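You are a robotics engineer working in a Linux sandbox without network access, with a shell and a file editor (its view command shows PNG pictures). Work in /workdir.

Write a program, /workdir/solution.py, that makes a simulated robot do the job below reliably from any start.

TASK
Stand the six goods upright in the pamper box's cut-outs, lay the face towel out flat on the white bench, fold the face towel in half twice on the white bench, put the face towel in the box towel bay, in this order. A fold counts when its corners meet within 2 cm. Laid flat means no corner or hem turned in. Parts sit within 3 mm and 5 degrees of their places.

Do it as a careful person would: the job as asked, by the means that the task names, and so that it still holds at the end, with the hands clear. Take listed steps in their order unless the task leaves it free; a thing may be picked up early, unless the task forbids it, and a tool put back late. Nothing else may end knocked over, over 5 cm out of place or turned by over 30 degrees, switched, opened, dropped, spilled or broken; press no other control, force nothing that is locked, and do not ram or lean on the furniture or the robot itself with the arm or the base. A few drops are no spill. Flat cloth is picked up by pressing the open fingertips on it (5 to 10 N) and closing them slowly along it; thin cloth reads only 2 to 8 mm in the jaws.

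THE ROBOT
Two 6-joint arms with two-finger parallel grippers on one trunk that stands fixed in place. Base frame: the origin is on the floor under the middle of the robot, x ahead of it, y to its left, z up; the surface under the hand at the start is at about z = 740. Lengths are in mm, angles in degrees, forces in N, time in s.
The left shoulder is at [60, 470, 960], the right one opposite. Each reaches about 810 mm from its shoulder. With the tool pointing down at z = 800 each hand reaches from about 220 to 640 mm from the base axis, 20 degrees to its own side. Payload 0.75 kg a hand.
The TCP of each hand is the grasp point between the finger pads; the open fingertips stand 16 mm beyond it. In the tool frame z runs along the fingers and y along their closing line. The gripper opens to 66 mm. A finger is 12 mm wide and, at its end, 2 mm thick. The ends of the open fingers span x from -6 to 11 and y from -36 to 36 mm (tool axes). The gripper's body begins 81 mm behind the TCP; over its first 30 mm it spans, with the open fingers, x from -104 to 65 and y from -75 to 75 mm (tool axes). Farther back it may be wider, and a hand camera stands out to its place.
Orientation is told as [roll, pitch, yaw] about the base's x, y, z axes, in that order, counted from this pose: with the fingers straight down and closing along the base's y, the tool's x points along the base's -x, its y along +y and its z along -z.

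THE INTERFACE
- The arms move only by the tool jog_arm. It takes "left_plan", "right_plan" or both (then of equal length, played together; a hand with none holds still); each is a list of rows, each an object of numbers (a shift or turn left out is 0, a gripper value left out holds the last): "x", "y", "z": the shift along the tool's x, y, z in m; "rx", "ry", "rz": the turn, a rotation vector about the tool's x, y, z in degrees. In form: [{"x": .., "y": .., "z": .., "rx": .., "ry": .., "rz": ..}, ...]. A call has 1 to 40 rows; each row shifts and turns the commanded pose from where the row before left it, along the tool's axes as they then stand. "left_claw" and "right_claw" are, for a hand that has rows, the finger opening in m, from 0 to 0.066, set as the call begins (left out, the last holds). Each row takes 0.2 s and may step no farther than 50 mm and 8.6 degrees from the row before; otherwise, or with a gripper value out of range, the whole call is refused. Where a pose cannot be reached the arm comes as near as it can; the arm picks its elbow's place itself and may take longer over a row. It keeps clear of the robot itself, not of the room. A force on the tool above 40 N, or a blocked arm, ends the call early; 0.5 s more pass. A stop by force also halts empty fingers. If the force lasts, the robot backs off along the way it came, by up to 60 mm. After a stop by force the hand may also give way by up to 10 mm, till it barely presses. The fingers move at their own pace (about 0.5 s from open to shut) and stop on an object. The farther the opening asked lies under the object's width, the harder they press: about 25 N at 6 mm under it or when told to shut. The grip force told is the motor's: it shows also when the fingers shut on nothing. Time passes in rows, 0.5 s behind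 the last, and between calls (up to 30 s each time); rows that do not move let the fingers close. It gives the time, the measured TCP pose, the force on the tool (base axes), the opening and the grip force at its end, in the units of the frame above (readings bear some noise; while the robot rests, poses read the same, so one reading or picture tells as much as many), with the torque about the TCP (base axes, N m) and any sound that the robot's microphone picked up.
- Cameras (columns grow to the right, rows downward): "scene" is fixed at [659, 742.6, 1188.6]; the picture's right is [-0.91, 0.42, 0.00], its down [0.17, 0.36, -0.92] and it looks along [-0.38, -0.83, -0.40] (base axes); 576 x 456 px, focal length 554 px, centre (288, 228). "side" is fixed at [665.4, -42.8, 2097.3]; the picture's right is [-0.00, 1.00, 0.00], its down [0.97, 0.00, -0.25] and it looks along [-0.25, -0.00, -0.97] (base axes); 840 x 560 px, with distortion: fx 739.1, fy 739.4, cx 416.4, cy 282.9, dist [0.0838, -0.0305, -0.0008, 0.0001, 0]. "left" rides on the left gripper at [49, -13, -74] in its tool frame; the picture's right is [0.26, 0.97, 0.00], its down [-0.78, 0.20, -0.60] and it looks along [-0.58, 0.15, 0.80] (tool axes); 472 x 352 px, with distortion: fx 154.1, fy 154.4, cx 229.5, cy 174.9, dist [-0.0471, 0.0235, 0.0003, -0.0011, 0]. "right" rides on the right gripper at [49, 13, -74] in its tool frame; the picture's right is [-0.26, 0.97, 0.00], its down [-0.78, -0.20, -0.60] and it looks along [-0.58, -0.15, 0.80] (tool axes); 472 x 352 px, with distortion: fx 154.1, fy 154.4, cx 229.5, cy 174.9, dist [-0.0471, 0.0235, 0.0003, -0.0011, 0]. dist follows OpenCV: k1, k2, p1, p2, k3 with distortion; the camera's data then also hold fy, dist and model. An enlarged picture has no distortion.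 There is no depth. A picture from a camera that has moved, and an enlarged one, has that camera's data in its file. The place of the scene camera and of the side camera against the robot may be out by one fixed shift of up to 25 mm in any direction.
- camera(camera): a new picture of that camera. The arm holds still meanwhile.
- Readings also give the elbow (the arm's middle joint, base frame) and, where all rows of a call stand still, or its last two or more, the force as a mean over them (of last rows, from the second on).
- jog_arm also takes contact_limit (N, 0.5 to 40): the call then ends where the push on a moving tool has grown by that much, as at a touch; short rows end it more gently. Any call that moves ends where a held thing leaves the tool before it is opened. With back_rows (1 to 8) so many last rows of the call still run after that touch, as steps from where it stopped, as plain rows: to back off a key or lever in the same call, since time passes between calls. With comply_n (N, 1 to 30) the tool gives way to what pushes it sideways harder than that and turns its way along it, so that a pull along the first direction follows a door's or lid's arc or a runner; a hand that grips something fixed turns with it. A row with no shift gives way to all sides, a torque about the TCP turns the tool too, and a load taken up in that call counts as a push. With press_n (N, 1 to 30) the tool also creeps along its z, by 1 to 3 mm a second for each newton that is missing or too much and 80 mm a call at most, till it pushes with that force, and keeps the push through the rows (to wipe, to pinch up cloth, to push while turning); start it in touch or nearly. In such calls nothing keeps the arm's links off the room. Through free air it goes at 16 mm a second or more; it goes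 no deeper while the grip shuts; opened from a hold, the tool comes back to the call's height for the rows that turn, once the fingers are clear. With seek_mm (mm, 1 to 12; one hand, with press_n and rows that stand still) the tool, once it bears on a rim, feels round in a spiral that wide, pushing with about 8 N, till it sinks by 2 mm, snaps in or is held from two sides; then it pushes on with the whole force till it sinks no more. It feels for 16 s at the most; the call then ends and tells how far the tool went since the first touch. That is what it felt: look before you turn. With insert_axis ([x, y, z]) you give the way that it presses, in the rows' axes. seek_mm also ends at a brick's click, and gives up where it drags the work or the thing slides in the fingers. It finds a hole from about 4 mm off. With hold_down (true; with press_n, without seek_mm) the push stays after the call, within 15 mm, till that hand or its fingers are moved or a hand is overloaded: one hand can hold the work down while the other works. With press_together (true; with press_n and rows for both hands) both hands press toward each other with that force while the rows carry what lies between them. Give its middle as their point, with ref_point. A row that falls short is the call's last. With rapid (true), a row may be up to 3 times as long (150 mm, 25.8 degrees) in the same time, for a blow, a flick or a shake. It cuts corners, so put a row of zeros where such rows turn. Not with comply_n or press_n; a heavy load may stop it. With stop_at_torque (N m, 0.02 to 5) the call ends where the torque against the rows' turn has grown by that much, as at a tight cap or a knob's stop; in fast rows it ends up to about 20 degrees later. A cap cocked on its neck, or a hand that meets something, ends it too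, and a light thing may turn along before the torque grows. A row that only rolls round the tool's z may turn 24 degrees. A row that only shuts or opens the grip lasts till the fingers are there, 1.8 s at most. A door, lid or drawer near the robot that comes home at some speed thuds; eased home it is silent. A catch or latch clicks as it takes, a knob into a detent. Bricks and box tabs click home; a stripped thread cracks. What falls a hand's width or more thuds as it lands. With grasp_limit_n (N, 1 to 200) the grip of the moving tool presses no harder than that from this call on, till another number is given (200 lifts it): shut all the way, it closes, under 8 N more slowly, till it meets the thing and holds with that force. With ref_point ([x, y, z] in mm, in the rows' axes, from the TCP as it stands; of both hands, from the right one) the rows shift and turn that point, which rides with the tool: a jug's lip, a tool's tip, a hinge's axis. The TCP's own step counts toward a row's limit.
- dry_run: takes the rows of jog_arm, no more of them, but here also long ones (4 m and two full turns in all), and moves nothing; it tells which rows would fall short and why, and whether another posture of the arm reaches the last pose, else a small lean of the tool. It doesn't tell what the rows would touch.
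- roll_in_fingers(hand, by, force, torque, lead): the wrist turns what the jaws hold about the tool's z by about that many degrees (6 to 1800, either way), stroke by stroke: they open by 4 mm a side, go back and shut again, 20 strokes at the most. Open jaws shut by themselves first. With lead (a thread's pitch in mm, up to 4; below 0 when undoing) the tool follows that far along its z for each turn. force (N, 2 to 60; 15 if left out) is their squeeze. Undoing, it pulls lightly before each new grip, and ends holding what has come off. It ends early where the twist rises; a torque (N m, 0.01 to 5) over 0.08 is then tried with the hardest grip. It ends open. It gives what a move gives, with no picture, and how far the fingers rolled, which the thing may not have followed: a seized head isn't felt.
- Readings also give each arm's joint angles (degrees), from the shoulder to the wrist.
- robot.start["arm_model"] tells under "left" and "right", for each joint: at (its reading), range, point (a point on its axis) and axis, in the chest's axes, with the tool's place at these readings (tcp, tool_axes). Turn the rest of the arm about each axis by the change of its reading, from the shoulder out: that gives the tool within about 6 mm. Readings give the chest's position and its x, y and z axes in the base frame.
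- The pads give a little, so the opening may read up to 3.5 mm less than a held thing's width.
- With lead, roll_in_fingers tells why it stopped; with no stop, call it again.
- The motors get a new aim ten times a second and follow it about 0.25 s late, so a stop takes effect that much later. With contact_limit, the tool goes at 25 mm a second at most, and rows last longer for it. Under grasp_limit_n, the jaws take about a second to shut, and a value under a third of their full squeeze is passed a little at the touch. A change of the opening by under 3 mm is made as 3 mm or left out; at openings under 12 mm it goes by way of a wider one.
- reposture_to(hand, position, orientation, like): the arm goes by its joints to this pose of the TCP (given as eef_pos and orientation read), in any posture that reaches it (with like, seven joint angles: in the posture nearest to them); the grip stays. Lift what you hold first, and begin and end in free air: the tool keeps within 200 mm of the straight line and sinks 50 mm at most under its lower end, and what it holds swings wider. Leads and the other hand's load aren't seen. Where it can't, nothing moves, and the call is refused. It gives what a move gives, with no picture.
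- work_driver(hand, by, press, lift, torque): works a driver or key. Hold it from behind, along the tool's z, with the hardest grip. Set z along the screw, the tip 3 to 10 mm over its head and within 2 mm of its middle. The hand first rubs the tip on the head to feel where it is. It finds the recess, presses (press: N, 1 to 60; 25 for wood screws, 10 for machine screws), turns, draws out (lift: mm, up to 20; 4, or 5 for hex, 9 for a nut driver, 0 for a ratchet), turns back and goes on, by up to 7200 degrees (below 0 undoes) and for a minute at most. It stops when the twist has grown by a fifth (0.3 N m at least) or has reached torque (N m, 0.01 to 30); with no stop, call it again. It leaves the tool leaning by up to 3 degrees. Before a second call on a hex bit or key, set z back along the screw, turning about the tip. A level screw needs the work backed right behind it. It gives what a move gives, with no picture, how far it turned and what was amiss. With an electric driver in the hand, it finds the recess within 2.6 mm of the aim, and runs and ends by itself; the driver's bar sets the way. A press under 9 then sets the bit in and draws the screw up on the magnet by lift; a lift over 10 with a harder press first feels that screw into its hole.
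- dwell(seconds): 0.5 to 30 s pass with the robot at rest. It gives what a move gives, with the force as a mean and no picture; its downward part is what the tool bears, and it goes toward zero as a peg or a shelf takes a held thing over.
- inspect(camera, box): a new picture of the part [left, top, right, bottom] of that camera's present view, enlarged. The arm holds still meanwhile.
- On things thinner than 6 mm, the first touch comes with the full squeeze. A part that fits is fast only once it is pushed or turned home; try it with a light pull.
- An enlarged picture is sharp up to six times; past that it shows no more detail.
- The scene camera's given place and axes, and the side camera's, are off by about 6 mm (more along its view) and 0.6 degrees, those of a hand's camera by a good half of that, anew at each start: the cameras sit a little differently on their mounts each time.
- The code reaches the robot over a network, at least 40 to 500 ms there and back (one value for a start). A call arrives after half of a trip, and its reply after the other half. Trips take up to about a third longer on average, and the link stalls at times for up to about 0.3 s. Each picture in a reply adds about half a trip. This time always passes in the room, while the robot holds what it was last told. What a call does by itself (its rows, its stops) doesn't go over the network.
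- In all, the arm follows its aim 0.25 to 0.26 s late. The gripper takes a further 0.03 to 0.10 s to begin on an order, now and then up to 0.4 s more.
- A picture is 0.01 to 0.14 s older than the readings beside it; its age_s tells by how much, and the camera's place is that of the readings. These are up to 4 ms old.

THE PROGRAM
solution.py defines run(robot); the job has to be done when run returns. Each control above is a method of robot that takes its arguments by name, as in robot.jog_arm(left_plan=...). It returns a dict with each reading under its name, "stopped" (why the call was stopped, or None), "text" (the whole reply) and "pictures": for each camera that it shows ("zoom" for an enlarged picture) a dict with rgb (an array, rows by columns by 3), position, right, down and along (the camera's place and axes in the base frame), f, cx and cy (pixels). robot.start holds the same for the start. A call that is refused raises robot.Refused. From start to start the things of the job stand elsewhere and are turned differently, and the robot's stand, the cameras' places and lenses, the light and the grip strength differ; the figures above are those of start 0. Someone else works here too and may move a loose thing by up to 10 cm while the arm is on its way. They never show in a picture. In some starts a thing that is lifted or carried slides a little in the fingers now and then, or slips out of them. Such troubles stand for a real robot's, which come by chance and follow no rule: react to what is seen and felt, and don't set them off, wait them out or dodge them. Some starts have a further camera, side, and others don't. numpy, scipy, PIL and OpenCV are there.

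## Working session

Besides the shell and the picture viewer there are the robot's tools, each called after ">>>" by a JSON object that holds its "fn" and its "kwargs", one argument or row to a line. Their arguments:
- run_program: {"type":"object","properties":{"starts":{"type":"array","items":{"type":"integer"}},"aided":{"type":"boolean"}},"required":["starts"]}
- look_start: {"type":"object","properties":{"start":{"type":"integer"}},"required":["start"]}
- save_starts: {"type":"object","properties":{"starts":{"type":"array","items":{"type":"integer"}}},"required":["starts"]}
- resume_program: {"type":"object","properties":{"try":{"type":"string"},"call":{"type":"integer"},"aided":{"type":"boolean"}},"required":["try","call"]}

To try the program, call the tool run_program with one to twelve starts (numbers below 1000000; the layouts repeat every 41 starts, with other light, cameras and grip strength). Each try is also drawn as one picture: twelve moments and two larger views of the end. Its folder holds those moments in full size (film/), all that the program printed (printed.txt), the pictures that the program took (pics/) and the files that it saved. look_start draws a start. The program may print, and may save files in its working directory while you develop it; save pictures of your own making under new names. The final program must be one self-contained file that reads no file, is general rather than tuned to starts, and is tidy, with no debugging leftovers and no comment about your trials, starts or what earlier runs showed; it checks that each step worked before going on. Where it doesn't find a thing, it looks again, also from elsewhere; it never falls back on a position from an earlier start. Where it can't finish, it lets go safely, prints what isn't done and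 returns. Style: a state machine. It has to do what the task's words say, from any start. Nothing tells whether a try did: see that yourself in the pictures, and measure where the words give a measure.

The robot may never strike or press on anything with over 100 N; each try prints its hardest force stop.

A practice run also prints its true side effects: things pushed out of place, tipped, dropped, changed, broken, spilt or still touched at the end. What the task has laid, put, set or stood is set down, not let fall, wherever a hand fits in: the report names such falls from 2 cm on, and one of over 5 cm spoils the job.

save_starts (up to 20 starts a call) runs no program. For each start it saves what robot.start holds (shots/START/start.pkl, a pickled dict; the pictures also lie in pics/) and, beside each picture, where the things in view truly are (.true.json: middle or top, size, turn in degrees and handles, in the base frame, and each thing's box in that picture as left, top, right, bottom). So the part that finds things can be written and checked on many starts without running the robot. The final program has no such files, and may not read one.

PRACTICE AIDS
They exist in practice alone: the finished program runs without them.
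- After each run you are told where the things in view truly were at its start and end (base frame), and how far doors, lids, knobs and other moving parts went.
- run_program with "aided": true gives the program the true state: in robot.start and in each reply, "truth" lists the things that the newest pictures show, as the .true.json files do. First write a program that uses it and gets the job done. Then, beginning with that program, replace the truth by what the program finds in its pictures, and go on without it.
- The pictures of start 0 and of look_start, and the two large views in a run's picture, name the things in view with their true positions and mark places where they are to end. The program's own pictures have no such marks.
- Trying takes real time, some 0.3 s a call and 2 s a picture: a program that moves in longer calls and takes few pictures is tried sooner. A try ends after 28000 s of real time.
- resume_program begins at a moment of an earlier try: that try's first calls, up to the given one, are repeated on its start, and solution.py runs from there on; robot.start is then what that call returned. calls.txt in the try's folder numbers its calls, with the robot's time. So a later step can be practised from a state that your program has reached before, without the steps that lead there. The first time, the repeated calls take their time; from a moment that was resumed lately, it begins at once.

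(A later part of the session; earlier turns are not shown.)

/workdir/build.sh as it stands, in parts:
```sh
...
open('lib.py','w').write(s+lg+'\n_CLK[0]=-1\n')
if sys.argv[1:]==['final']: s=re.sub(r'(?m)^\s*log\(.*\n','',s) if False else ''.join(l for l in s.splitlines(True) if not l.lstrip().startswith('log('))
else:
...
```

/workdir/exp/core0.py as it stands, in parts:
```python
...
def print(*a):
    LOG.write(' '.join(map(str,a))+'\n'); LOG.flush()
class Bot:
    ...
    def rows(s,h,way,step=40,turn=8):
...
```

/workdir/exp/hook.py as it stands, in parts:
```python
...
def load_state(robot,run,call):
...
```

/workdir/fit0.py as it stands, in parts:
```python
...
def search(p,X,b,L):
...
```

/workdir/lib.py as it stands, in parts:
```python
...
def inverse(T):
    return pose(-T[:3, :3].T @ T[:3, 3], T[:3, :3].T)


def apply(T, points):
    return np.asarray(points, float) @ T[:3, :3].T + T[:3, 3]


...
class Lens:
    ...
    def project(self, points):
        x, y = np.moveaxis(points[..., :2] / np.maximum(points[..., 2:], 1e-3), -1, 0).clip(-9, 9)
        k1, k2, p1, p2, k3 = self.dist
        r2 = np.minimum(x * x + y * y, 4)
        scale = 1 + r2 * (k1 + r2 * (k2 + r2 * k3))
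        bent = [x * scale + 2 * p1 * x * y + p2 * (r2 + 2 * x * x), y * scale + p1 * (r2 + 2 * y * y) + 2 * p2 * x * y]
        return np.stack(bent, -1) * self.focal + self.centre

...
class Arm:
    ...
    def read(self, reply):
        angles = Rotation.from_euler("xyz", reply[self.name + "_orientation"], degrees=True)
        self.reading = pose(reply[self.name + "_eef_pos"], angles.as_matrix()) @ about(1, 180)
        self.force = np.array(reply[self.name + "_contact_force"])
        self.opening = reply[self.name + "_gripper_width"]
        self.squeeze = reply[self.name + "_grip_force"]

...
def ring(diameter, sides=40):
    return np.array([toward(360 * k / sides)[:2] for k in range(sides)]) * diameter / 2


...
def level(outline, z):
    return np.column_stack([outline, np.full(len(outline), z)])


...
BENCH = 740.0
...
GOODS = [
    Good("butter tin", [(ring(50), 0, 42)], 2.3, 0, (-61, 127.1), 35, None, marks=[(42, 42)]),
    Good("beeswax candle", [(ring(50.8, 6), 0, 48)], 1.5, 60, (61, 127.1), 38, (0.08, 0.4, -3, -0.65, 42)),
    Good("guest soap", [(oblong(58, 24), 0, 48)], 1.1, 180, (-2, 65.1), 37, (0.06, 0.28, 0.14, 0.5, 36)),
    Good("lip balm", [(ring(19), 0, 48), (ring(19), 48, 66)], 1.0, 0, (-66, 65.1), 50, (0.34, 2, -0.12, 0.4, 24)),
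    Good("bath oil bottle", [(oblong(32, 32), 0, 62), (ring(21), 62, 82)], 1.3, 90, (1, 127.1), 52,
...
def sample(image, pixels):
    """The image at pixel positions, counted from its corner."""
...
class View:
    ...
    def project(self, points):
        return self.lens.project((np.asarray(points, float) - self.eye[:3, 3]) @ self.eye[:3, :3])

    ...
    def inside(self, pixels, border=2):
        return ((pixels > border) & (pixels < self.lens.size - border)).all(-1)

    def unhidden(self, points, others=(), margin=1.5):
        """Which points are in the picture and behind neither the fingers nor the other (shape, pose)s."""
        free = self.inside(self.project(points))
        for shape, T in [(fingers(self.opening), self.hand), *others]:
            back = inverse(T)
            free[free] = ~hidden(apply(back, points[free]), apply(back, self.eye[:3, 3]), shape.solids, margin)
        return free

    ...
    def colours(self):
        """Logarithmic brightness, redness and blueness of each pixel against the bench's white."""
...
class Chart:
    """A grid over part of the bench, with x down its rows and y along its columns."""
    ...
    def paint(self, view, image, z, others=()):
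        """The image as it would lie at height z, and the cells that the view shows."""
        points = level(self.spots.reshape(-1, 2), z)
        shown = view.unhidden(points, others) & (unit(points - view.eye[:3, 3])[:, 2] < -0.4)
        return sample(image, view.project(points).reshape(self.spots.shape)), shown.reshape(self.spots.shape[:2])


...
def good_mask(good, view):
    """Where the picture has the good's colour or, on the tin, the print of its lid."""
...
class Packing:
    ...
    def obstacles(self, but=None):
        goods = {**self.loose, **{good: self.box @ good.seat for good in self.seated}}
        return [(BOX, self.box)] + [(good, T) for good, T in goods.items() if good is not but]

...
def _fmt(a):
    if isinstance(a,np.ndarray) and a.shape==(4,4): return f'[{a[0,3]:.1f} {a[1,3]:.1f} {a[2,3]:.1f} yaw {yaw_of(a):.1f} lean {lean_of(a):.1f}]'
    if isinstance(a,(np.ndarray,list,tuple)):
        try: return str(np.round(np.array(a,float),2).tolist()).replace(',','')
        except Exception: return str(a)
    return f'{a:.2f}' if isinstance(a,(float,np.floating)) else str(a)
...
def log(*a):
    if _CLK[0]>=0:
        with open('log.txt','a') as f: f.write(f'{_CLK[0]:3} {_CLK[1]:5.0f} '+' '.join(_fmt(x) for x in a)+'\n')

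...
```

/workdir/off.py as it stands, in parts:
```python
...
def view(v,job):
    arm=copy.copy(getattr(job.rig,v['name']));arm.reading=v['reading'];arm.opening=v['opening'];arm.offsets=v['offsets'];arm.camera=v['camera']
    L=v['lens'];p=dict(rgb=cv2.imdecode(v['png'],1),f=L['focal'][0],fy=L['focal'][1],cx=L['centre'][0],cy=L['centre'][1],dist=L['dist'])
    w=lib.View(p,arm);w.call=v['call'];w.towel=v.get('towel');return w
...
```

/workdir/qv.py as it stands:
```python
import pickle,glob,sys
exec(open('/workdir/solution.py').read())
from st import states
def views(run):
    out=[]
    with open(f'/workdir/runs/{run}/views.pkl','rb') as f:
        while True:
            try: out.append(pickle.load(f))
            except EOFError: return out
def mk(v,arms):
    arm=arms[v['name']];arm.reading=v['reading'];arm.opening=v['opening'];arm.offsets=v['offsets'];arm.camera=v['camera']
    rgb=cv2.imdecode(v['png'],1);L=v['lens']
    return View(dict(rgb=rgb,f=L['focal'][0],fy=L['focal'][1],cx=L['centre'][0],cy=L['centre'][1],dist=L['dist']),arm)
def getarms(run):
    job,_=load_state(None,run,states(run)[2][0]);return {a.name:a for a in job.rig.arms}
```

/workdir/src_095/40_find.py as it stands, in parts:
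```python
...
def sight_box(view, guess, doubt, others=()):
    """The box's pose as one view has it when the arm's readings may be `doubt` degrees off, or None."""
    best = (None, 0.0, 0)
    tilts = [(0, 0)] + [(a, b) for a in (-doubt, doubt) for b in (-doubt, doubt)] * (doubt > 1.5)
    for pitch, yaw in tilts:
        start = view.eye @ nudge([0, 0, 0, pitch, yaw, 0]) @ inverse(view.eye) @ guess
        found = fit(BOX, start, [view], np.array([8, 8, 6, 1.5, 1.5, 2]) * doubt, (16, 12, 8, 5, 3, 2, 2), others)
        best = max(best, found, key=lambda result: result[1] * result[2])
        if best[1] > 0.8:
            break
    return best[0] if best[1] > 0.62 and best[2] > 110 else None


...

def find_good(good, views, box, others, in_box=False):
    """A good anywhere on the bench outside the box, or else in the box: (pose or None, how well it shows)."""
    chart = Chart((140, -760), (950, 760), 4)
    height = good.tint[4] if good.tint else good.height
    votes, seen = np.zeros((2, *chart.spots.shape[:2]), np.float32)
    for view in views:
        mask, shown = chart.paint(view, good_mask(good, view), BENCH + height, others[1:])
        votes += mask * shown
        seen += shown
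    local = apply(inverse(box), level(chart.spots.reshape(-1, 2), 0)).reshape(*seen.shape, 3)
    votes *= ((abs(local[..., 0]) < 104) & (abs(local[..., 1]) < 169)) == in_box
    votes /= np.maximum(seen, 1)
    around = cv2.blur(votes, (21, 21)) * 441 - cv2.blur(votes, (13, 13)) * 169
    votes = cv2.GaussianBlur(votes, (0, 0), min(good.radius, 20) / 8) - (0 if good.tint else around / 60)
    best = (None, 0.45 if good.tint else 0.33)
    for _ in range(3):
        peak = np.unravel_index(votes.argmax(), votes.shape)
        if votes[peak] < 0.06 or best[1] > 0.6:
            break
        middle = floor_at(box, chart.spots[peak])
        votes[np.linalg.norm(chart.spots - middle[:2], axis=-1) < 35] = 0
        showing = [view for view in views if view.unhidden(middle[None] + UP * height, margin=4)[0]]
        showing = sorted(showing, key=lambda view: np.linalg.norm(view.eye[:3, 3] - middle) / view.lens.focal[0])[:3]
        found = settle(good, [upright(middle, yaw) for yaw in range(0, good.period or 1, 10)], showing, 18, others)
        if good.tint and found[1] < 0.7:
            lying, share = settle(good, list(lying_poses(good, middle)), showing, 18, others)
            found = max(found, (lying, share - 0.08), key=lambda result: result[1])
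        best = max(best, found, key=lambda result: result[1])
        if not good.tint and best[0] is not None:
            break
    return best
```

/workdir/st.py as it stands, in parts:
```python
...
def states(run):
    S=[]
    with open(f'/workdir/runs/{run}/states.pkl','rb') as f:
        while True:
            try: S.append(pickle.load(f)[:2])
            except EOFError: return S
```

```bash
cd /workdir && grep -n "found\|again\|TROUBLE\|== survey" runs/097_start103/log.txt | head -50 | cut -c1-170; grep -n "tin" runs/097_start103/printed.txt | head -3; cat st.py
```

```text
5: 35    67 == survey 
7: 45    84 found salts tube [436.5 -269.7 740.0 yaw 0.0 lean 0.0] 0.54
8: 49    92 again salts tube [436.9 -269.6 740.0 yaw 0.0 lean 0.0] 0.49
9: 49    92 found bath oil bottle [594.3 -284.6 740.0 yaw 37.0 lean 0.0] 0.57
10: 49    92 found lip balm [349.4 -203.0 740.0 yaw 0.0 lean 0.0] 0.72
11: 49    92 found guest soap [286.4 -220.8 740.0 yaw 154.6 lean 0.0] 0.82
12: 49    92 found beeswax candle [497.3 -219.5 740.0 yaw 24.9 lean 0.0] 0.52
13: 53   112 again beeswax candle [497.1 -216.2 740.0 yaw 20.0 lean 0.0] 0.45
14: 53   112 found butter tin None 0.33
15: 61   128 found butter tin None 0.33
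16: 69   144 found butter tin None 0.33
17: 75   158 found butter tin None 0.33
18: 75   158 TROUBLE not all goods are to be seen
20: 79   164 == survey 
22: 89   183 found salts tube [435.8 -269.6 740.0 yaw 0.0 lean 0.0] 0.57
23: 89   183 found bath oil bottle [594.2 -284.5 740.0 yaw 38.5 lean 0.0] 0.64
24: 89   183 found lip balm [350.8 -203.4 740.0 yaw 0.0 lean 0.0] 0.62
25: 89   183 found guest soap [286.7 -220.6 740.0 yaw 154.6 lean 0.0] 0.82
26: 89   183 found beeswax candle [497.0 -219.4 740.0 yaw 25.8 lean 0.0] 0.50
27: 93   204 again beeswax candle [497.4 -216.3 740.0 yaw 21.7 lean 0.0] 0.45
28: 93   204 found butter tin None 0.33
29:101   220 found butter tin None 0.33
30:109   236 found butter tin None 0.33
31:115   250 found butter tin None 0.33
32:115   250 TROUBLE not all goods are to be seen
34:119   255 == survey 
36:129   275 found salts tube [435.9 -269.3 740.0 yaw 0.0 lean 0.0] 0.58
37:129   275 found bath oil bottle [594.1 -284.5 740.0 yaw 37.9 lean 0.0] 0.64
38:129   275 found lip balm [351.0 -202.9 740.0 yaw 0.0 lean 0.0] 0.64
39:129   275 found guest soap [286.4 -220.8 740.0 yaw 154.3 lean 0.0] 0.84
40:129   275 found beeswax candle [497.0 -219.7 740.0 yaw 26.8 lean 0.0] 0.50
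41:133   297 again beeswax candle [495.1 -218.0 740.0 yaw 22.6 lean 0.0] 0.52
42:133   297 found butter tin None 0.33
43:141   313 found butter tin None 0.33
44:149   328 found butter tin None 0.33
45:155   343 found butter tin None 0.33
46:155   343 TROUBLE not all goods are to be seen
48:159   348 == survey 
50:170   369 found salts tube [436.0 -269.3 740.0 yaw 0.0 lean 0.0] 0.54
51:174   377 again salts tube [436.8 -269.5 740.0 yaw 0.0 lean 0.0] 0.47
52:174   377 found bath oil bottle [594.2 -284.4 740.0 yaw 37.8 lean 0.0] 0.60
53:174   377 found lip balm [349.4 -203.3 740.0 yaw 0.0 lean 0.0] 0.67
54:174   377 found guest soap [286.9 -221.0 740.0 yaw 154.1 lean 0.0] 0.86
55:174   377 found beeswax candle [496.9 -219.5 740.0 yaw 26.1 lean 0.0] 0.51
56:178   398 again beeswax candle [495.2 -217.9 740.0 yaw 22.8 lean 0.0] 0.51
57:178   398 found butter tin None 0.33
58:186   415 found butter tin None 0.33
59:194   430 found butter tin None 0.33
60:200   444 found butter tin None 0.33
61:200   444 TROUBLE not all goods are to be seen
import pickle
def states(run):
    S=[]
    with open(f'/workdir/runs/{run}/states.pkl','rb') as f:
        while True:
            try: S.append(pickle.load(f)[:2])
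            except EOFError: return S
```

```bash
cd /workdir && grep -n "tin" runs/097_start103/log.txt | tail -12 | cut -c1-200; sed -n 100,150p src/40_find.py; cat > h2.py <<'P'
exec(open('qv.py').read())
run='097_start103'
V=views(run);job,_=load_state(None,run,75);A={a.name:a for a in job.rig.arms}
W=[mk(v,A) for v in V if 36<=v['call']<=69]
print([v['call'] for v in V if 36<=v['call']<=69])
tin=[g for g in GOODS if not g.tint][0]
_s=settle
def settle(good,starts,views,*a):
    r=_s(good,starts,views,*a);print('settle',_fmt(starts[0]),len(views),_fmt(r[0]),r[1]);return r
for n in (5,7,11,15):
    print(n,find_good(tin,W[1:n],job.box,job.obstacles(tin)))
P
python3 - < h2.py
```

```text
100:269   602 TROUBLE the butter tin is not where it was
110:287   646 found butter tin [443.2 -342.6 740.0 yaw 0.0 lean 0.0] 0.41
111:291   656 again butter tin [440.9 -344.6 740.0 yaw 0.0 lean 0.0] 0.50
114:291   656 plan butter tin True 10.61 0 50.00
115:293   659 close butter tin [0.41 0.06 0.0 0.0 0.0 8.0] 0.83
120:299   670 held butter tin [1.19 -0.06 -0.18 -0.24 -0.16 -0.0]
126:305   679 upright 0 butter tin [0.28 3.23 -9.04 -0.26 0.23 0.17]
127:306   680 bottom butter tin [0.55 3.79 -17.76 -0.04 0.02 -0.21]
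129:309   684 seated butter tin [0.35 0.16 0.23 -0.52 -0.54 0.01] 0.74 136
222:400   836 seated butter tin [0.0 0.0 0.0 0.0 0.0 0.0] 0.00 0
229:402   839 seated butter tin [0.07 -0.16 0.87 -0.67 0.0 -0.06] 0.61 111
376:656  1489 seated butter tin [0.34 0.58 -1.94 -0.34 0.28 0.0] 0.73 35
    x = least_squares(misses, x, loss="soft_l1").x
    return upright([x[0], x[1], BENCH], x[2]), misses(x)[:6 * len(sightings)].reshape(-1, 6)


def front_edge(views):
    """The x beyond which the bench is plain: that of its front edge, or of a shadow along it."""
    chart, steps = Chart((196, -560), (320, 560), 2), []
    for view in views:
        colours, shown = chart.paint(view, view.colours, BENCH)
        steps.append(np.ma.array(np.linalg.norm(colours[4:] - colours[:-4], axis=2), mask=~(shown[4:] & shown[:-4])))
    return chart.spots[4:, 0, 0][np.ma.median(np.ma.hstack(steps), 1).filled(1) > 0.1].max(initial=200)


def best_of(shape, poses, views, others=()):
    """Of poses that differ only by a shift, the one whose edges show best, and its merit."""
    merit, count = np.zeros(len(poses)), 8
    for view in views:
        points, pixels, normals, light = view.edges(shape, poses[0], others)
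        if len(points):
            pick = slice(None, None, len(points) // 80 + 1)
            moved = view.project(apply(poses[0], points[pick]) + (poses[:, None, :3, 3] - poses[0, :3, 3]))
            across = view.contrast(moved, normals[pick], light[pick], 1.5)
            along = view.contrast(moved, normals[pick, ::-1] * [1, -1], 0, 1.5)
            clear = np.maximum(across - along, 0)
            merit += (clear / (clear + 0.08) * view.inside(moved)).sum(1)
            count += moved.shape[1]
    return poses[merit.argmax()], merit.max() / count


def settle(good, guesses, views, reach, others=()):
    """Fit a good that rests within `reach` of one of the guesses. Gives its pose and how well it shows."""
    steps = np.linspace(-reach, reach, 13)
    shifts = sorted(([x, y, 0] for x in steps for y in steps), key=np.linalg.norm)
    tried = [best_of(good, np.array([shifted(T, s) for s in shifts]), views, others) for T in guesses]
    best = (0.0, guesses[0])
    for T, _ in sorted(tried, key=lambda entry: -entry[1])[:3]:
        flat = upright(T[:3, 3], 0)
        moved, spread = Moved(good, inverse(flat) @ T), [5, 5, 0, 0, 0, 6 * bool(good.period or lies(T))]
        found, share, count = fit(moved, flat, views, spread, (5, 3, 2, 2), others)
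        if not good.tint:
            share += np.mean([lid_print(good, found @ moved.offset, view) for view in views] or 0)
        best = max(best, (share * (count > 25), found @ moved.offset), key=first)
    return best[::-1]


def lid_print(good, T, view):
    """A bonus for print that shows on the lid of a good at pose T and not round it."""
    lid, round_it = [view.project(apply(T, level(np.vstack([ring(d) for d in span]), good.height)))
                     for span in (range(6, 40, 3), range(56, 70, 3))]
    mask = good_mask(good, view)
    return float(np.clip(sample(mask, lid).mean() - sample(mask, round_it).mean(), 0, 0.15))
[37, 39, 41, 43, 45, 47, 49, 51, 53, 55, 57, 59, 61, 63, 65, 67, 69]
5 (None, 0.33)
7 (None, 0.33)
11 (None, 0.33)
settle [396.0 -388.0 740.0 yaw 0.0 lean 0.0] 2 [389.5 -387.1 740.0 yaw 0.0 lean 0.0] 0.34409449195874664
15 (array([[   1.        ,    0.        ,    0.        ,  389.51697397],
       [   0.        ,    1.        ,    0.        , -387.08128441],
       [   0.        ,    0.        ,    1.        ,  740.        ],
       [   0.        ,    0.        ,    0.        ,    1.        ]]), np.float64(0.34409449195874664))
```

```bash
cd /workdir && cat > h3.py <<'P'
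exec(open('qv.py').read())
run='097_start103'
V=views(run);job,_=load_state(None,run,75);A={a.name:a for a in job.rig.arms}
tin=[g for g in GOODS if not g.tint][0]
out=[]
for v in V:
    if v['call'] in (39,41,43,45,51,53):
        w=mk(v,A);p=w.project(np.array([[441,-344,740+tin.height]]))[0];x,y=np.clip(p.astype(int),40,[431,311])
        m=good_mask(tin,w);b=w.colours[...,0];size = 2 * int(w.lens.focal[0] / 55) + 1
        paper=cv2.morphologyEx(b, cv2.MORPH_CLOSE, np.ones((size, size)))
        s=np.s_[y-40:y+40,x-40:x+40];c=np.s_[y-5:y+6,x-5:x+6]
        print(v['call'],p,w.lens.focal,(paper-b)[c].max(),(paper-b)[c].mean(),paper[c].mean(),w.colours[c].reshape(-1,3).mean(0),m[c].mean())
        out.append(np.vstack([cv2.resize(i,(240,240),interpolation=0) for i in (w.rgb[s][...,::-1],np.uint8(np.dstack([m[s]]*3)*255))]))
cv2.imwrite('dbg/tin103.png',np.hstack(out))
P
python3 - < h3.py
```

```text
39 [112.85642166  48.23046796] [154.1 154.4] 0.016476631 0.0036026426 0.0018808349 [-0.00172181  0.00341314  0.00365136] 0.0
41 [265.10127066  25.99188625] [154.1 154.4] 0.023166656 0.0056288773 -0.006257081 [-0.01188596  0.0038986  -0.00076199] 0.0
43 [278.27267797 171.13189627] [154.1 154.4] 0.019172192 0.004911399 -0.019963557 [-0.02487496  0.00640173 -0.00563479] 0.0
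45 [164.73129667 175.72056822] [154.1 154.4] 0.38794804 0.025584968 -1.1533966 [-1.1789819   0.00154317 -0.01448356] 0.0
51 [400.75953955 194.56915559] [322.3 322.3] 0.23041725 0.05180529 -0.1735082 [-0.2253135  -0.00223527  0.01168932] 0.1570248
53 [ 26.83414271 -69.39583633] [481.2 481.2] 0.03304577 0.014519944 0.031267196 [ 1.6747255e-02  3.4415723e-05 -2.9918968e-03] 0.0
```

View /workdir/dbg/tin103.png

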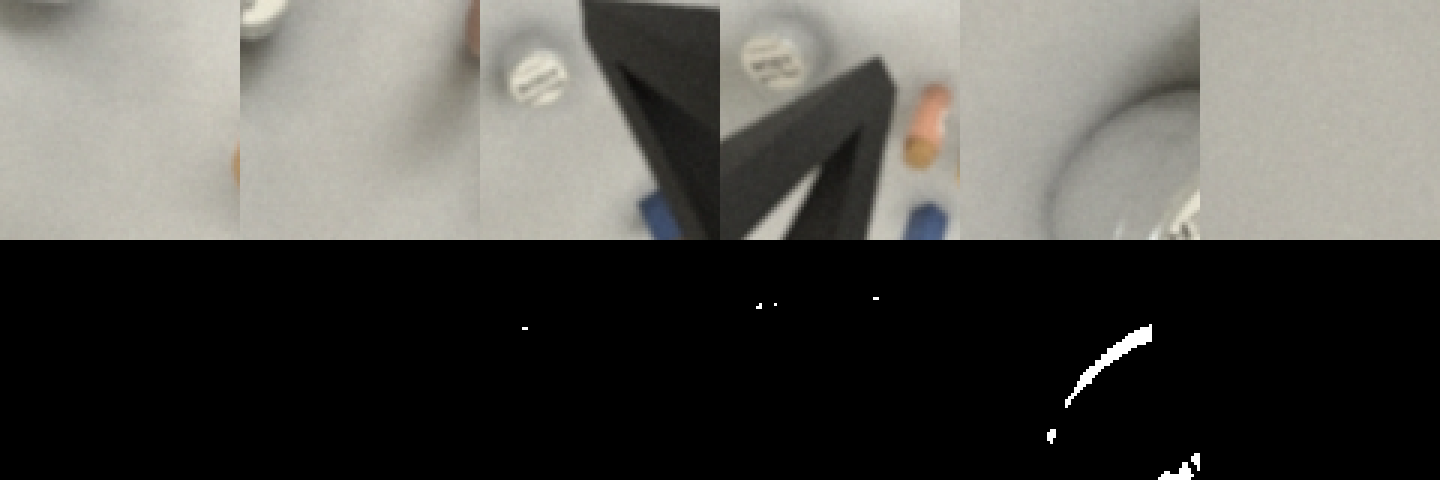

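```bash
cd /workdir && cat > h4.py <<'P'
exec(open('qv.py').read())
tin=[g for g in GOODS if not g.tint][0]
def mask2(view,dark,tol):
    bright, red, blue = cv2.split(view.colours)
    size = 2 * int(view.lens.focal[0] / 55) + 1
    paper = cv2.morphologyEx(bright, cv2.MORPH_CLOSE, np.ones((size, size)))
    return paper-bright,paper,red,blue
import re
for run in sorted(glob.glob('runs/09[4-7]_*')):
    run=run[5:]
    try: L=open(f'runs/{run}/log.txt').read()
    except: continue
    m=re.search(r'(\d+) +\d+ found butter tin \[([-\d.]+) ([-\d.]+) .*\] ([\d.]+)',L)
    if not m: continue
    P=np.array([float(m[2]),float(m[3]),740+tin.height])
    if run=='097_start103':P[:2]=389.5,-387
    S=states(run);c0=[s[0] for s in S if s[1]=='survey'][0]
    job,_=load_state(None,run,c0);A={a.name:a for a in job.rig.arms};rows=[]
    with open(f'runs/{run}/views.pkl','rb') as f:
      while True:
        v=pickle.load(f)
        if v['call']>c0+10: break
        if v['call']<=c0+2: continue
        w=mk(v,A)
        if not w.unhidden(P[None],margin=14)[0]: continue
        px=w.project(level(np.vstack([ring(d) for d in range(2,36,2)]),0)+P)
        if not w.inside(px).all(): continue
        d,p,r,b=[sample(np.float32(i),px) for i in mask2(w,0,0)];k=d>0.15
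        if k.any(): rows.append('%.2f/%.2f p%.2f r%.2f b%.2f'%(k.mean(),sample(good_mask(tin,w),px).mean(),p[k].mean(),r[k].mean(),b[k].mean()))
    print(run,m[4],' | '.join(rows))
P
python3 - < h4.py 2>&1 | cut -c1-200
```

```text
094_start62 0.65 0.41/0.41 p0.08 r0.01 b-0.02
094_start63 0.71 0.40/0.43 p0.11 r0.01 b-0.01
094_start64 0.45 
094_start65 0.68 0.53/0.49 p0.13 r0.01 b-0.01
094_start66 0.55 0.30/0.29 p0.11 r0.01 b-0.01
094_start67 0.54 0.42/0.40 p0.04 r0.01 b-0.01 | 0.43/0.42 p0.06 r0.00 b-0.01
094_start68 0.55 0.37/0.35 p0.07 r0.02 b-0.02 | 0.27/0.30 p0.05 r0.02 b-0.02
094_start69 0.61 
094_start70 0.78 0.45/0.44 p0.11 r0.01 b-0.01 | 0.34/0.36 p0.10 r0.01 b-0.02
094_start71 0.61 0.40/0.42 p-0.02 r0.02 b-0.04 | 0.29/0.32 p-0.06 r0.03 b-0.04
094_start72 0.55 0.39/0.40 p0.16 r-0.01 b0.00
094_start73 0.50 0.19/0.20 p0.00 r0.01 b-0.01 | 0.25/0.26 p0.02 r0.01 b-0.01
095_start122 0.62 0.29/0.32 p0.07 r0.02 b-0.04
095_start74 0.45 
095_start75 0.83 0.46/0.44 p0.14 r0.01 b-0.01 | 0.48/0.47 p0.13 r0.00 b-0.01
095_start76 0.48 0.28/0.30 p0.02 r0.02 b-0.03 | 0.27/0.27 p0.04 r0.02 b-0.03
095_start77 0.56 0.41/0.41 p0.07 r0.01 b-0.01 | 0.49/0.49 p0.12 r0.01 b-0.02
095_start78 0.52 0.37/0.37 p0.11 r0.02 b-0.02
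095_start79 0.66 0.38/0.40 p0.06 r0.02 b-0.02
095_start80 0.52 0.14/0.16 p-0.03 r0.02 b-0.02 | 0.12/0.15 p0.07 r0.00 b-0.01
095_start82 0.68 0.42/0.41 p0.08 r0.01 b-0.01 | 0.33/0.34 p0.03 r0.01 b-0.02
095_start93 0.63 0.36/0.36 p0.12 r0.02 b-0.01
095_start96 0.66 0.21/0.23 p0.04 r0.01 b-0.02 | 0.28/0.31 p0.05 r-0.00 b0.02
095_start99 0.61 
097_start100 0.49 0.14/0.17 p-0.02 r0.01 b-0.02 | 0.29/0.31 p0.04 r0.01 b-0.01
097_start101 0.58 0.33/0.37 p0.05 r0.02 b-0.03 | 0.36/0.37 p0.05 r0.02 b-0.04
097_start102 0.54 0.39/0.40 p0.07 r0.02 b-0.04 | 0.31/0.33 p0.06 r0.02 b-0.04
097_start103 0.41 
097_start104 0.64 0.27/0.29 p0.20 r0.01 b-0.02
097_start105 0.59 
097_start106 0.78 0.27/0.29 p0.17 r-0.01 b0.01
097_start107 0.62 0.30/0.30 p0.10 r0.01 b-0.02
097_start108 0.64 0.44/0.43 p0.04 r0.02 b-0.02 | 0.51/0.48 p0.09 r0.01 b-0.02
097_start109 0.53 0.35/0.35 p0.04 r0.02 b-0.02 | 0.25/0.26 p0.03 r0.02 b-0.02
097_start110 0.68 0.00/0.03 p0.08 r0.02 b-0.03
097_start111 0.44 0.16/0.16 p0.08 r-0.00 b-0.01 | 0.00/0.00 p0.18 r0.01 b-0.03
```

```bash
cd /workdir && grep -n "colours" src/30_view.py | head; cat > h5.py <<'P'
exec(open('qv.py').read())
import re,time
tin=[g for g in GOODS if not g.tint][0]
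def parts(view):
    bright, red, blue = cv2.split(view.colours)
    size = 2 * int(view.lens.focal[0] / 55) + 1
    paper = cv2.morphologyEx(bright, cv2.MORPH_CLOSE, np.ones((size, size)))
    return (paper-bright)*((paper > -0.45) & (abs(red) < 0.09) & (abs(blue) < 0.09)),paper
variants={'.15':lambda d,p:d>0.15,'.10':lambda d,p:d>0.1,'.07':lambda d,p:d>0.07,'ramp':lambda d,p:np.clip((d-0.04)/0.11,0,1),'.07b':lambda d,p:(d>0.07)&(p>-0.2),'rampb':lambda d,p:np.clip((d-0.04)/0.08,0,1)*(p>-0.2)}
chart = Chart((140, -760), (950, 760), 4)
print(list(variants))
for run in sorted(glob.glob('runs/09[4-7]_*')):
    run=run[5:]
    try: L=open(f'runs/{run}/log.txt').read()
    except: continue
    m=re.search(r'(\d+) +\d+ found butter tin \[([-\d.]+) ([-\d.]+) .*\] ([\d.]+)',L)
    if not m: continue
    P=np.array([float(m[2]),float(m[3])])
    if run=='097_start103':P[:2]=389.5,-387
    S=states(run);c0=[s[0] for s in S if s[1]=='survey'][0];c1=[s[0] for s in S if s[0]>c0][0]
    job,_=load_state(None,run,c1);A={a.name:a for a in job.rig.arms};W=[]
    with open(f'runs/{run}/views.pkl','rb') as f:
      while True:
        v=pickle.load(f)
        if v['call']>c0+10: break
        if v['call']>c0+2: W.append(mk(v,A))
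    D=[parts(w) for w in W];others=job.obstacles(tin);out=[]
    local = apply(inverse(job.box), level(chart.spots.reshape(-1, 2), 0)).reshape(*chart.spots.shape[:2], 3)
    for name,f in variants.items():
        votes, seen = np.zeros((2, *chart.spots.shape[:2]), np.float32)
        for w,d in zip(W,D):
            mask, shown = chart.paint(w, np.float32(f(*d)), BENCH + tin.height, others[1:]);votes += mask * shown;seen += shown
        votes *= ((abs(local[..., 0]) < 104) & (abs(local[..., 1]) < 169)) == False
        votes /= np.maximum(seen, 1)
        around = cv2.blur(votes, (21, 21)) * 441 - cv2.blur(votes, (13, 13)) * 169
        votes = cv2.GaussianBlur(votes, (0, 0), 2.5) - around / 60
        near=np.linalg.norm(chart.spots-P,axis=-1)<30
        out.append('%.2f/%.2f'%(votes[near].max(),votes[~near].max()))
    print(run,' '.join(out))
P
python3 - < h5.py 2>&1 | cut -c1-200
```

```text
50:    def colours(self):
57:        colours = cv2.merge([logs.max(2), red - green, blue - green])
58:        found = sample(colours, grid[on_bench] if on_bench.sum() > 50 else grid)
60:        return colours - (np.median(found, 0) if len(found) else np.float32([5.2, 0, 0]))
65:        _, red, blue = cv2.split(self.colours)
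['.15', '.10', '.07', 'ramp', '.07b', 'rampb']
094_start62 0.30/0.05 0.39/0.19 0.46/0.30 0.39/0.18 0.51/0.16 0.48/0.12
094_start63 0.32/0.10 0.44/0.25 0.45/0.51 0.41/0.31 0.48/0.51 0.46/0.39
094_start64 0.11/0.01 0.24/0.09 0.32/0.17 0.24/0.10 0.36/0.14 0.32/0.07
094_start65 0.36/0.15 0.42/0.33 0.43/0.24 0.40/0.17 0.44/0.24 0.43/0.22
094_start66 0.19/0.04 0.31/0.15 0.36/0.24 0.30/0.09 0.38/0.24 0.35/0.08
094_start67 0.31/0.10 0.38/0.14 0.43/0.31 0.38/0.08 0.46/0.31 0.44/0.11
094_start68 0.19/0.06 0.31/0.15 0.36/0.19 0.30/0.14 0.37/0.14 0.34/0.14
094_start69 0.11/0.10 0.19/0.14 0.22/0.28 0.16/0.14 0.22/0.28 0.18/0.12
094_start70 0.29/0.06 0.28/0.17 0.28/0.17 0.27/0.08 0.44/0.17 0.41/0.11
094_start71 0.26/0.14 0.31/0.19 0.34/0.33 0.30/0.16 0.43/0.19 0.40/0.07
094_start72 0.21/0.11 0.33/0.17 0.36/0.31 0.30/0.15 0.42/0.31 0.39/0.21
094_start73 0.16/0.07 0.31/0.25 0.38/0.24 0.31/0.12 0.39/0.16 0.36/0.12
095_start122 0.22/0.12 0.36/0.19 0.37/0.27 0.33/0.14 0.42/0.27 0.40/0.09
095_start74 0.01/0.11 0.02/0.15 0.05/0.26 0.03/0.14 0.09/0.26 0.07/0.12
095_start75 0.31/0.06 0.39/0.18 0.45/0.30 0.40/0.18 0.46/0.24 0.44/0.09
095_start76 0.18/0.01 0.30/0.20 0.40/0.32 0.31/0.19 0.41/0.24 0.36/0.14
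095_start77 0.28/0.12 0.35/0.22 0.40/0.27 0.35/0.11 0.44/0.27 0.41/0.14
095_start78 0.24/0.15 0.27/0.17 0.29/0.36 0.25/0.18 0.38/0.36 0.34/0.24
095_start79 0.30/0.10 0.38/0.32 0.40/0.27 0.35/0.17 0.45/0.26 0.43/0.14
095_start80 0.14/0.08 0.28/0.17 0.38/0.20 0.30/0.11 0.40/0.12 0.35/0.11
095_start82 0.29/0.05 0.34/0.22 0.33/0.29 0.32/0.14 0.40/0.29 0.38/0.16
095_start93 0.25/0.05 0.39/0.09 0.45/0.29 0.36/0.11 0.45/0.36 0.41/0.18
095_start96 0.15/0.04 0.24/0.26 0.29/0.27 0.25/0.14 0.34/0.21 0.32/0.08
095_start99 0.25/0.07 0.37/0.08 0.38/0.45 0.34/0.17 0.40/0.45 0.38/0.23
097_start100 0.13/0.04 0.21/0.18 0.23/0.38 0.20/0.18 0.32/0.38 0.30/0.25
097_start101 0.23/0.10 0.34/0.15 0.36/0.20 0.31/0.13 0.40/0.20 0.37/0.11
097_start102 0.26/0.05 0.36/0.15 0.36/0.29 0.33/0.16 0.39/0.20 0.40/0.15
097_start103 0.02/0.02 0.12/0.09 0.19/0.23 0.13/0.07 0.21/0.23 0.18/0.10
097_start104 0.20/0.07 0.31/0.14 0.40/0.20 0.32/0.11 0.42/0.21 0.39/0.13
097_start105 0.26/0.06 0.39/0.11 0.44/0.19 0.38/0.09 0.45/0.14 0.43/0.09
097_start106 0.12/0.03 0.23/0.14 0.32/0.25 0.23/0.14 0.33/0.20 0.28/0.17
097_start107 0.16/0.16 0.32/0.30 0.33/0.32 0.29/0.25 0.38/0.24 0.36/0.07
097_start108 0.33/0.10 0.41/0.20 0.43/0.28 0.39/0.12 0.44/0.28 0.43/0.15
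097_start109 0.19/0.05 0.29/0.19 0.34/0.28 0.28/0.09 0.34/0.28 0.31/0.08
097_start110 0.12/0.12 0.26/0.27 0.28/0.39 0.22/0.23 0.28/0.26 0.25/0.09
097_start111 0.05/0.12 0.18/0.20 0.27/0.21 0.18/0.16 0.26/0.18 0.22/0.16
```

```bash
cd /workdir && cat > h6.py <<'P'
exec(open('qv.py').read())
import re,time,inspect
tin=[g for g in GOODS if not g.tint][0]
old=good_mask
def new(good,view):
    bright, red, blue = cv2.split(view.colours)
    size = 2 * int(view.lens.focal[0] / 55) + 1
    paper = cv2.morphologyEx(bright, cv2.MORPH_CLOSE, np.ones((size, size)))
    return np.float32(np.clip((paper - bright - 0.04) / 0.08, 0, 1) * ((paper > -0.2) & (abs(red) < 0.09) & (abs(blue) < 0.09)))
src=open('src/40_find.py').read();src=src[src.index('def find_good'):].replace('0.45 if good.tint else 0.33','0.0').replace('if not good.tint and best[0] is not None','if False').replace('or best[1] > 0.6','').replace('best = max(best, found','ALL.append((votes0,found));best = max(best, found').replace('middle = floor_at','votes0=votes[peak];middle = floor_at')
exec(src)
for run in sorted(glob.glob('runs/09[4-7]_*')):
    run=run[5:]
    try: L=open(f'runs/{run}/log.txt').read()
    except: continue
    m=re.search(r'(\d+) +\d+ found butter tin \[([-\d.]+) ([-\d.]+) .*\] ([\d.]+)',L)
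    if not m: continue
    P=np.array([float(m[2]),float(m[3])])
    if run=='097_start103':P[:2]=389.5,-387
    S=states(run);c0=[s[0] for s in S if s[1]=='survey'][0];c1=[s[0] for s in S if s[0]>c0][0]
    job,_=load_state(None,run,c1);A={a.name:a for a in job.rig.arms};W=[]
    with open(f'runs/{run}/views.pkl','rb') as f:
      while True:
        v=pickle.load(f)
        if v['call']>c0+10: break
        if v['call']>c0+2: W.append(mk(v,A))
    out=[]
    for good_mask in (old,new):
        ALL=[];find_good(tin,W,job.box,job.obstacles(tin))
        out.append(' '.join('%s%.2f(%.2f)'%('*' if np.linalg.norm(f[0][:2,3]-P)<12 else ' ',f[1],v) for v,f in ALL))
    print(run,'%-40s | %s'%tuple(out))
P
python3 - < h6.py 2>&1 | cut -c1-200
```

```text
094_start62 *0.65(0.30)                              | *0.65(0.48)  0.18(0.12)  0.23(0.10)
094_start63 *0.71(0.32)  0.13(0.10)  0.17(0.07)      | *0.71(0.46)  0.17(0.39)  0.00(0.10)
094_start64 *0.45(0.11)                              | *0.49(0.32)  0.00(0.07)
094_start65 *0.68(0.36)  0.00(0.15)                  | *0.68(0.43)  0.33(0.22)  0.13(0.11)
094_start66 *0.55(0.19)                              | *0.54(0.35)  0.27(0.08)  0.20(0.07)
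094_start67 *0.54(0.31)  0.09(0.10)  0.11(0.09)      | *0.55(0.44)  0.35(0.11)  0.00(0.07)
094_start68 *0.55(0.19)                              | *0.55(0.34)  0.00(0.14)
094_start69 *0.61(0.11)  0.29(0.10)  0.26(0.07)      | *0.69(0.18)  0.26(0.12)  0.34(0.10)
094_start70 *0.78(0.29)  0.45(0.06)                  | *0.77(0.41)  0.15(0.11)  0.00(0.10)
094_start71 *0.61(0.26)  0.12(0.14)  0.10(0.07)      | *0.61(0.40)  0.16(0.07)  0.23(0.06)
094_start72 *0.55(0.21)  0.00(0.11)  0.14(0.10)      | *0.56(0.39)  0.15(0.21)  0.13(0.08)
094_start73 *0.50(0.16)  0.00(0.07)                  | *0.50(0.36)  0.35(0.12)
095_start122 *0.62(0.22)  0.50(0.12)                  | *0.62(0.40)  0.15(0.09)  0.21(0.08)
095_start74  0.19(0.11)                              |  0.13(0.12)  0.16(0.09)  0.31(0.08)
095_start75 *0.83(0.31)                              | *0.82(0.44)  0.31(0.09)  0.22(0.08)
095_start76 *0.48(0.18)                              | *0.49(0.36)  0.30(0.14)  0.18(0.08)
095_start77 *0.56(0.28)  0.15(0.12)  0.15(0.11)      | *0.56(0.41)  0.28(0.14)  0.17(0.11)
095_start78 *0.52(0.24)  0.18(0.15)  0.26(0.13)      | *0.52(0.34)  0.18(0.24)  0.18(0.18)
095_start79 *0.66(0.30)  0.24(0.10)                  | *0.66(0.43)  0.16(0.14)  0.31(0.09)
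095_start80 *0.52(0.14)  0.23(0.08)                  | *0.55(0.35)  0.06(0.11)  0.33(0.10)
095_start82 *0.68(0.29)                              | *0.68(0.38)  0.22(0.16)  0.34(0.13)
095_start93 *0.63(0.25)                              | *0.63(0.41)  0.34(0.18)  0.00(0.15)
095_start96 *0.66(0.15)                              | *0.67(0.32)  0.30(0.08)
095_start99 *0.61(0.25)  0.17(0.07)                  | *0.61(0.38)  0.37(0.23)  0.00(0.07)
097_start100 *0.49(0.13)                              | *0.53(0.30)  0.17(0.25)  0.21(0.12)
097_start101 *0.58(0.23)  0.23(0.10)  0.27(0.06)      | *0.58(0.37)  0.00(0.11)  0.35(0.08)
097_start102 *0.54(0.26)                              | *0.54(0.40)  0.11(0.15)  0.15(0.08)
097_start103                                          | *0.48(0.18)  0.30(0.10)  0.00(0.09)
097_start104 *0.64(0.20)  0.20(0.07)  0.12(0.07)      | *0.64(0.39)  0.18(0.13)  0.18(0.12)
097_start105 *0.59(0.26)  0.00(0.06)  0.17(0.06)      | *0.57(0.43)  0.16(0.09)  0.11(0.07)
097_start106 *0.78(0.12)                              | *0.84(0.28)  0.00(0.17)
097_start107  0.13(0.16) *0.62(0.16)                  | *0.63(0.36)  0.29(0.07)  0.28(0.07)
097_start108 *0.64(0.33)  0.10(0.10)                  | *0.64(0.43)  0.23(0.15)  0.35(0.08)
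097_start109 *0.53(0.19)                              | *0.50(0.31)  0.00(0.08)  0.32(0.08)
097_start110  0.00(0.12) *0.68(0.12)                  | *0.74(0.25)  0.12(0.09)
097_start111  0.11(0.12)  0.00(0.09)  0.12(0.07)      | *0.53(0.22)  0.07(0.16)  0.12(0.09)
```

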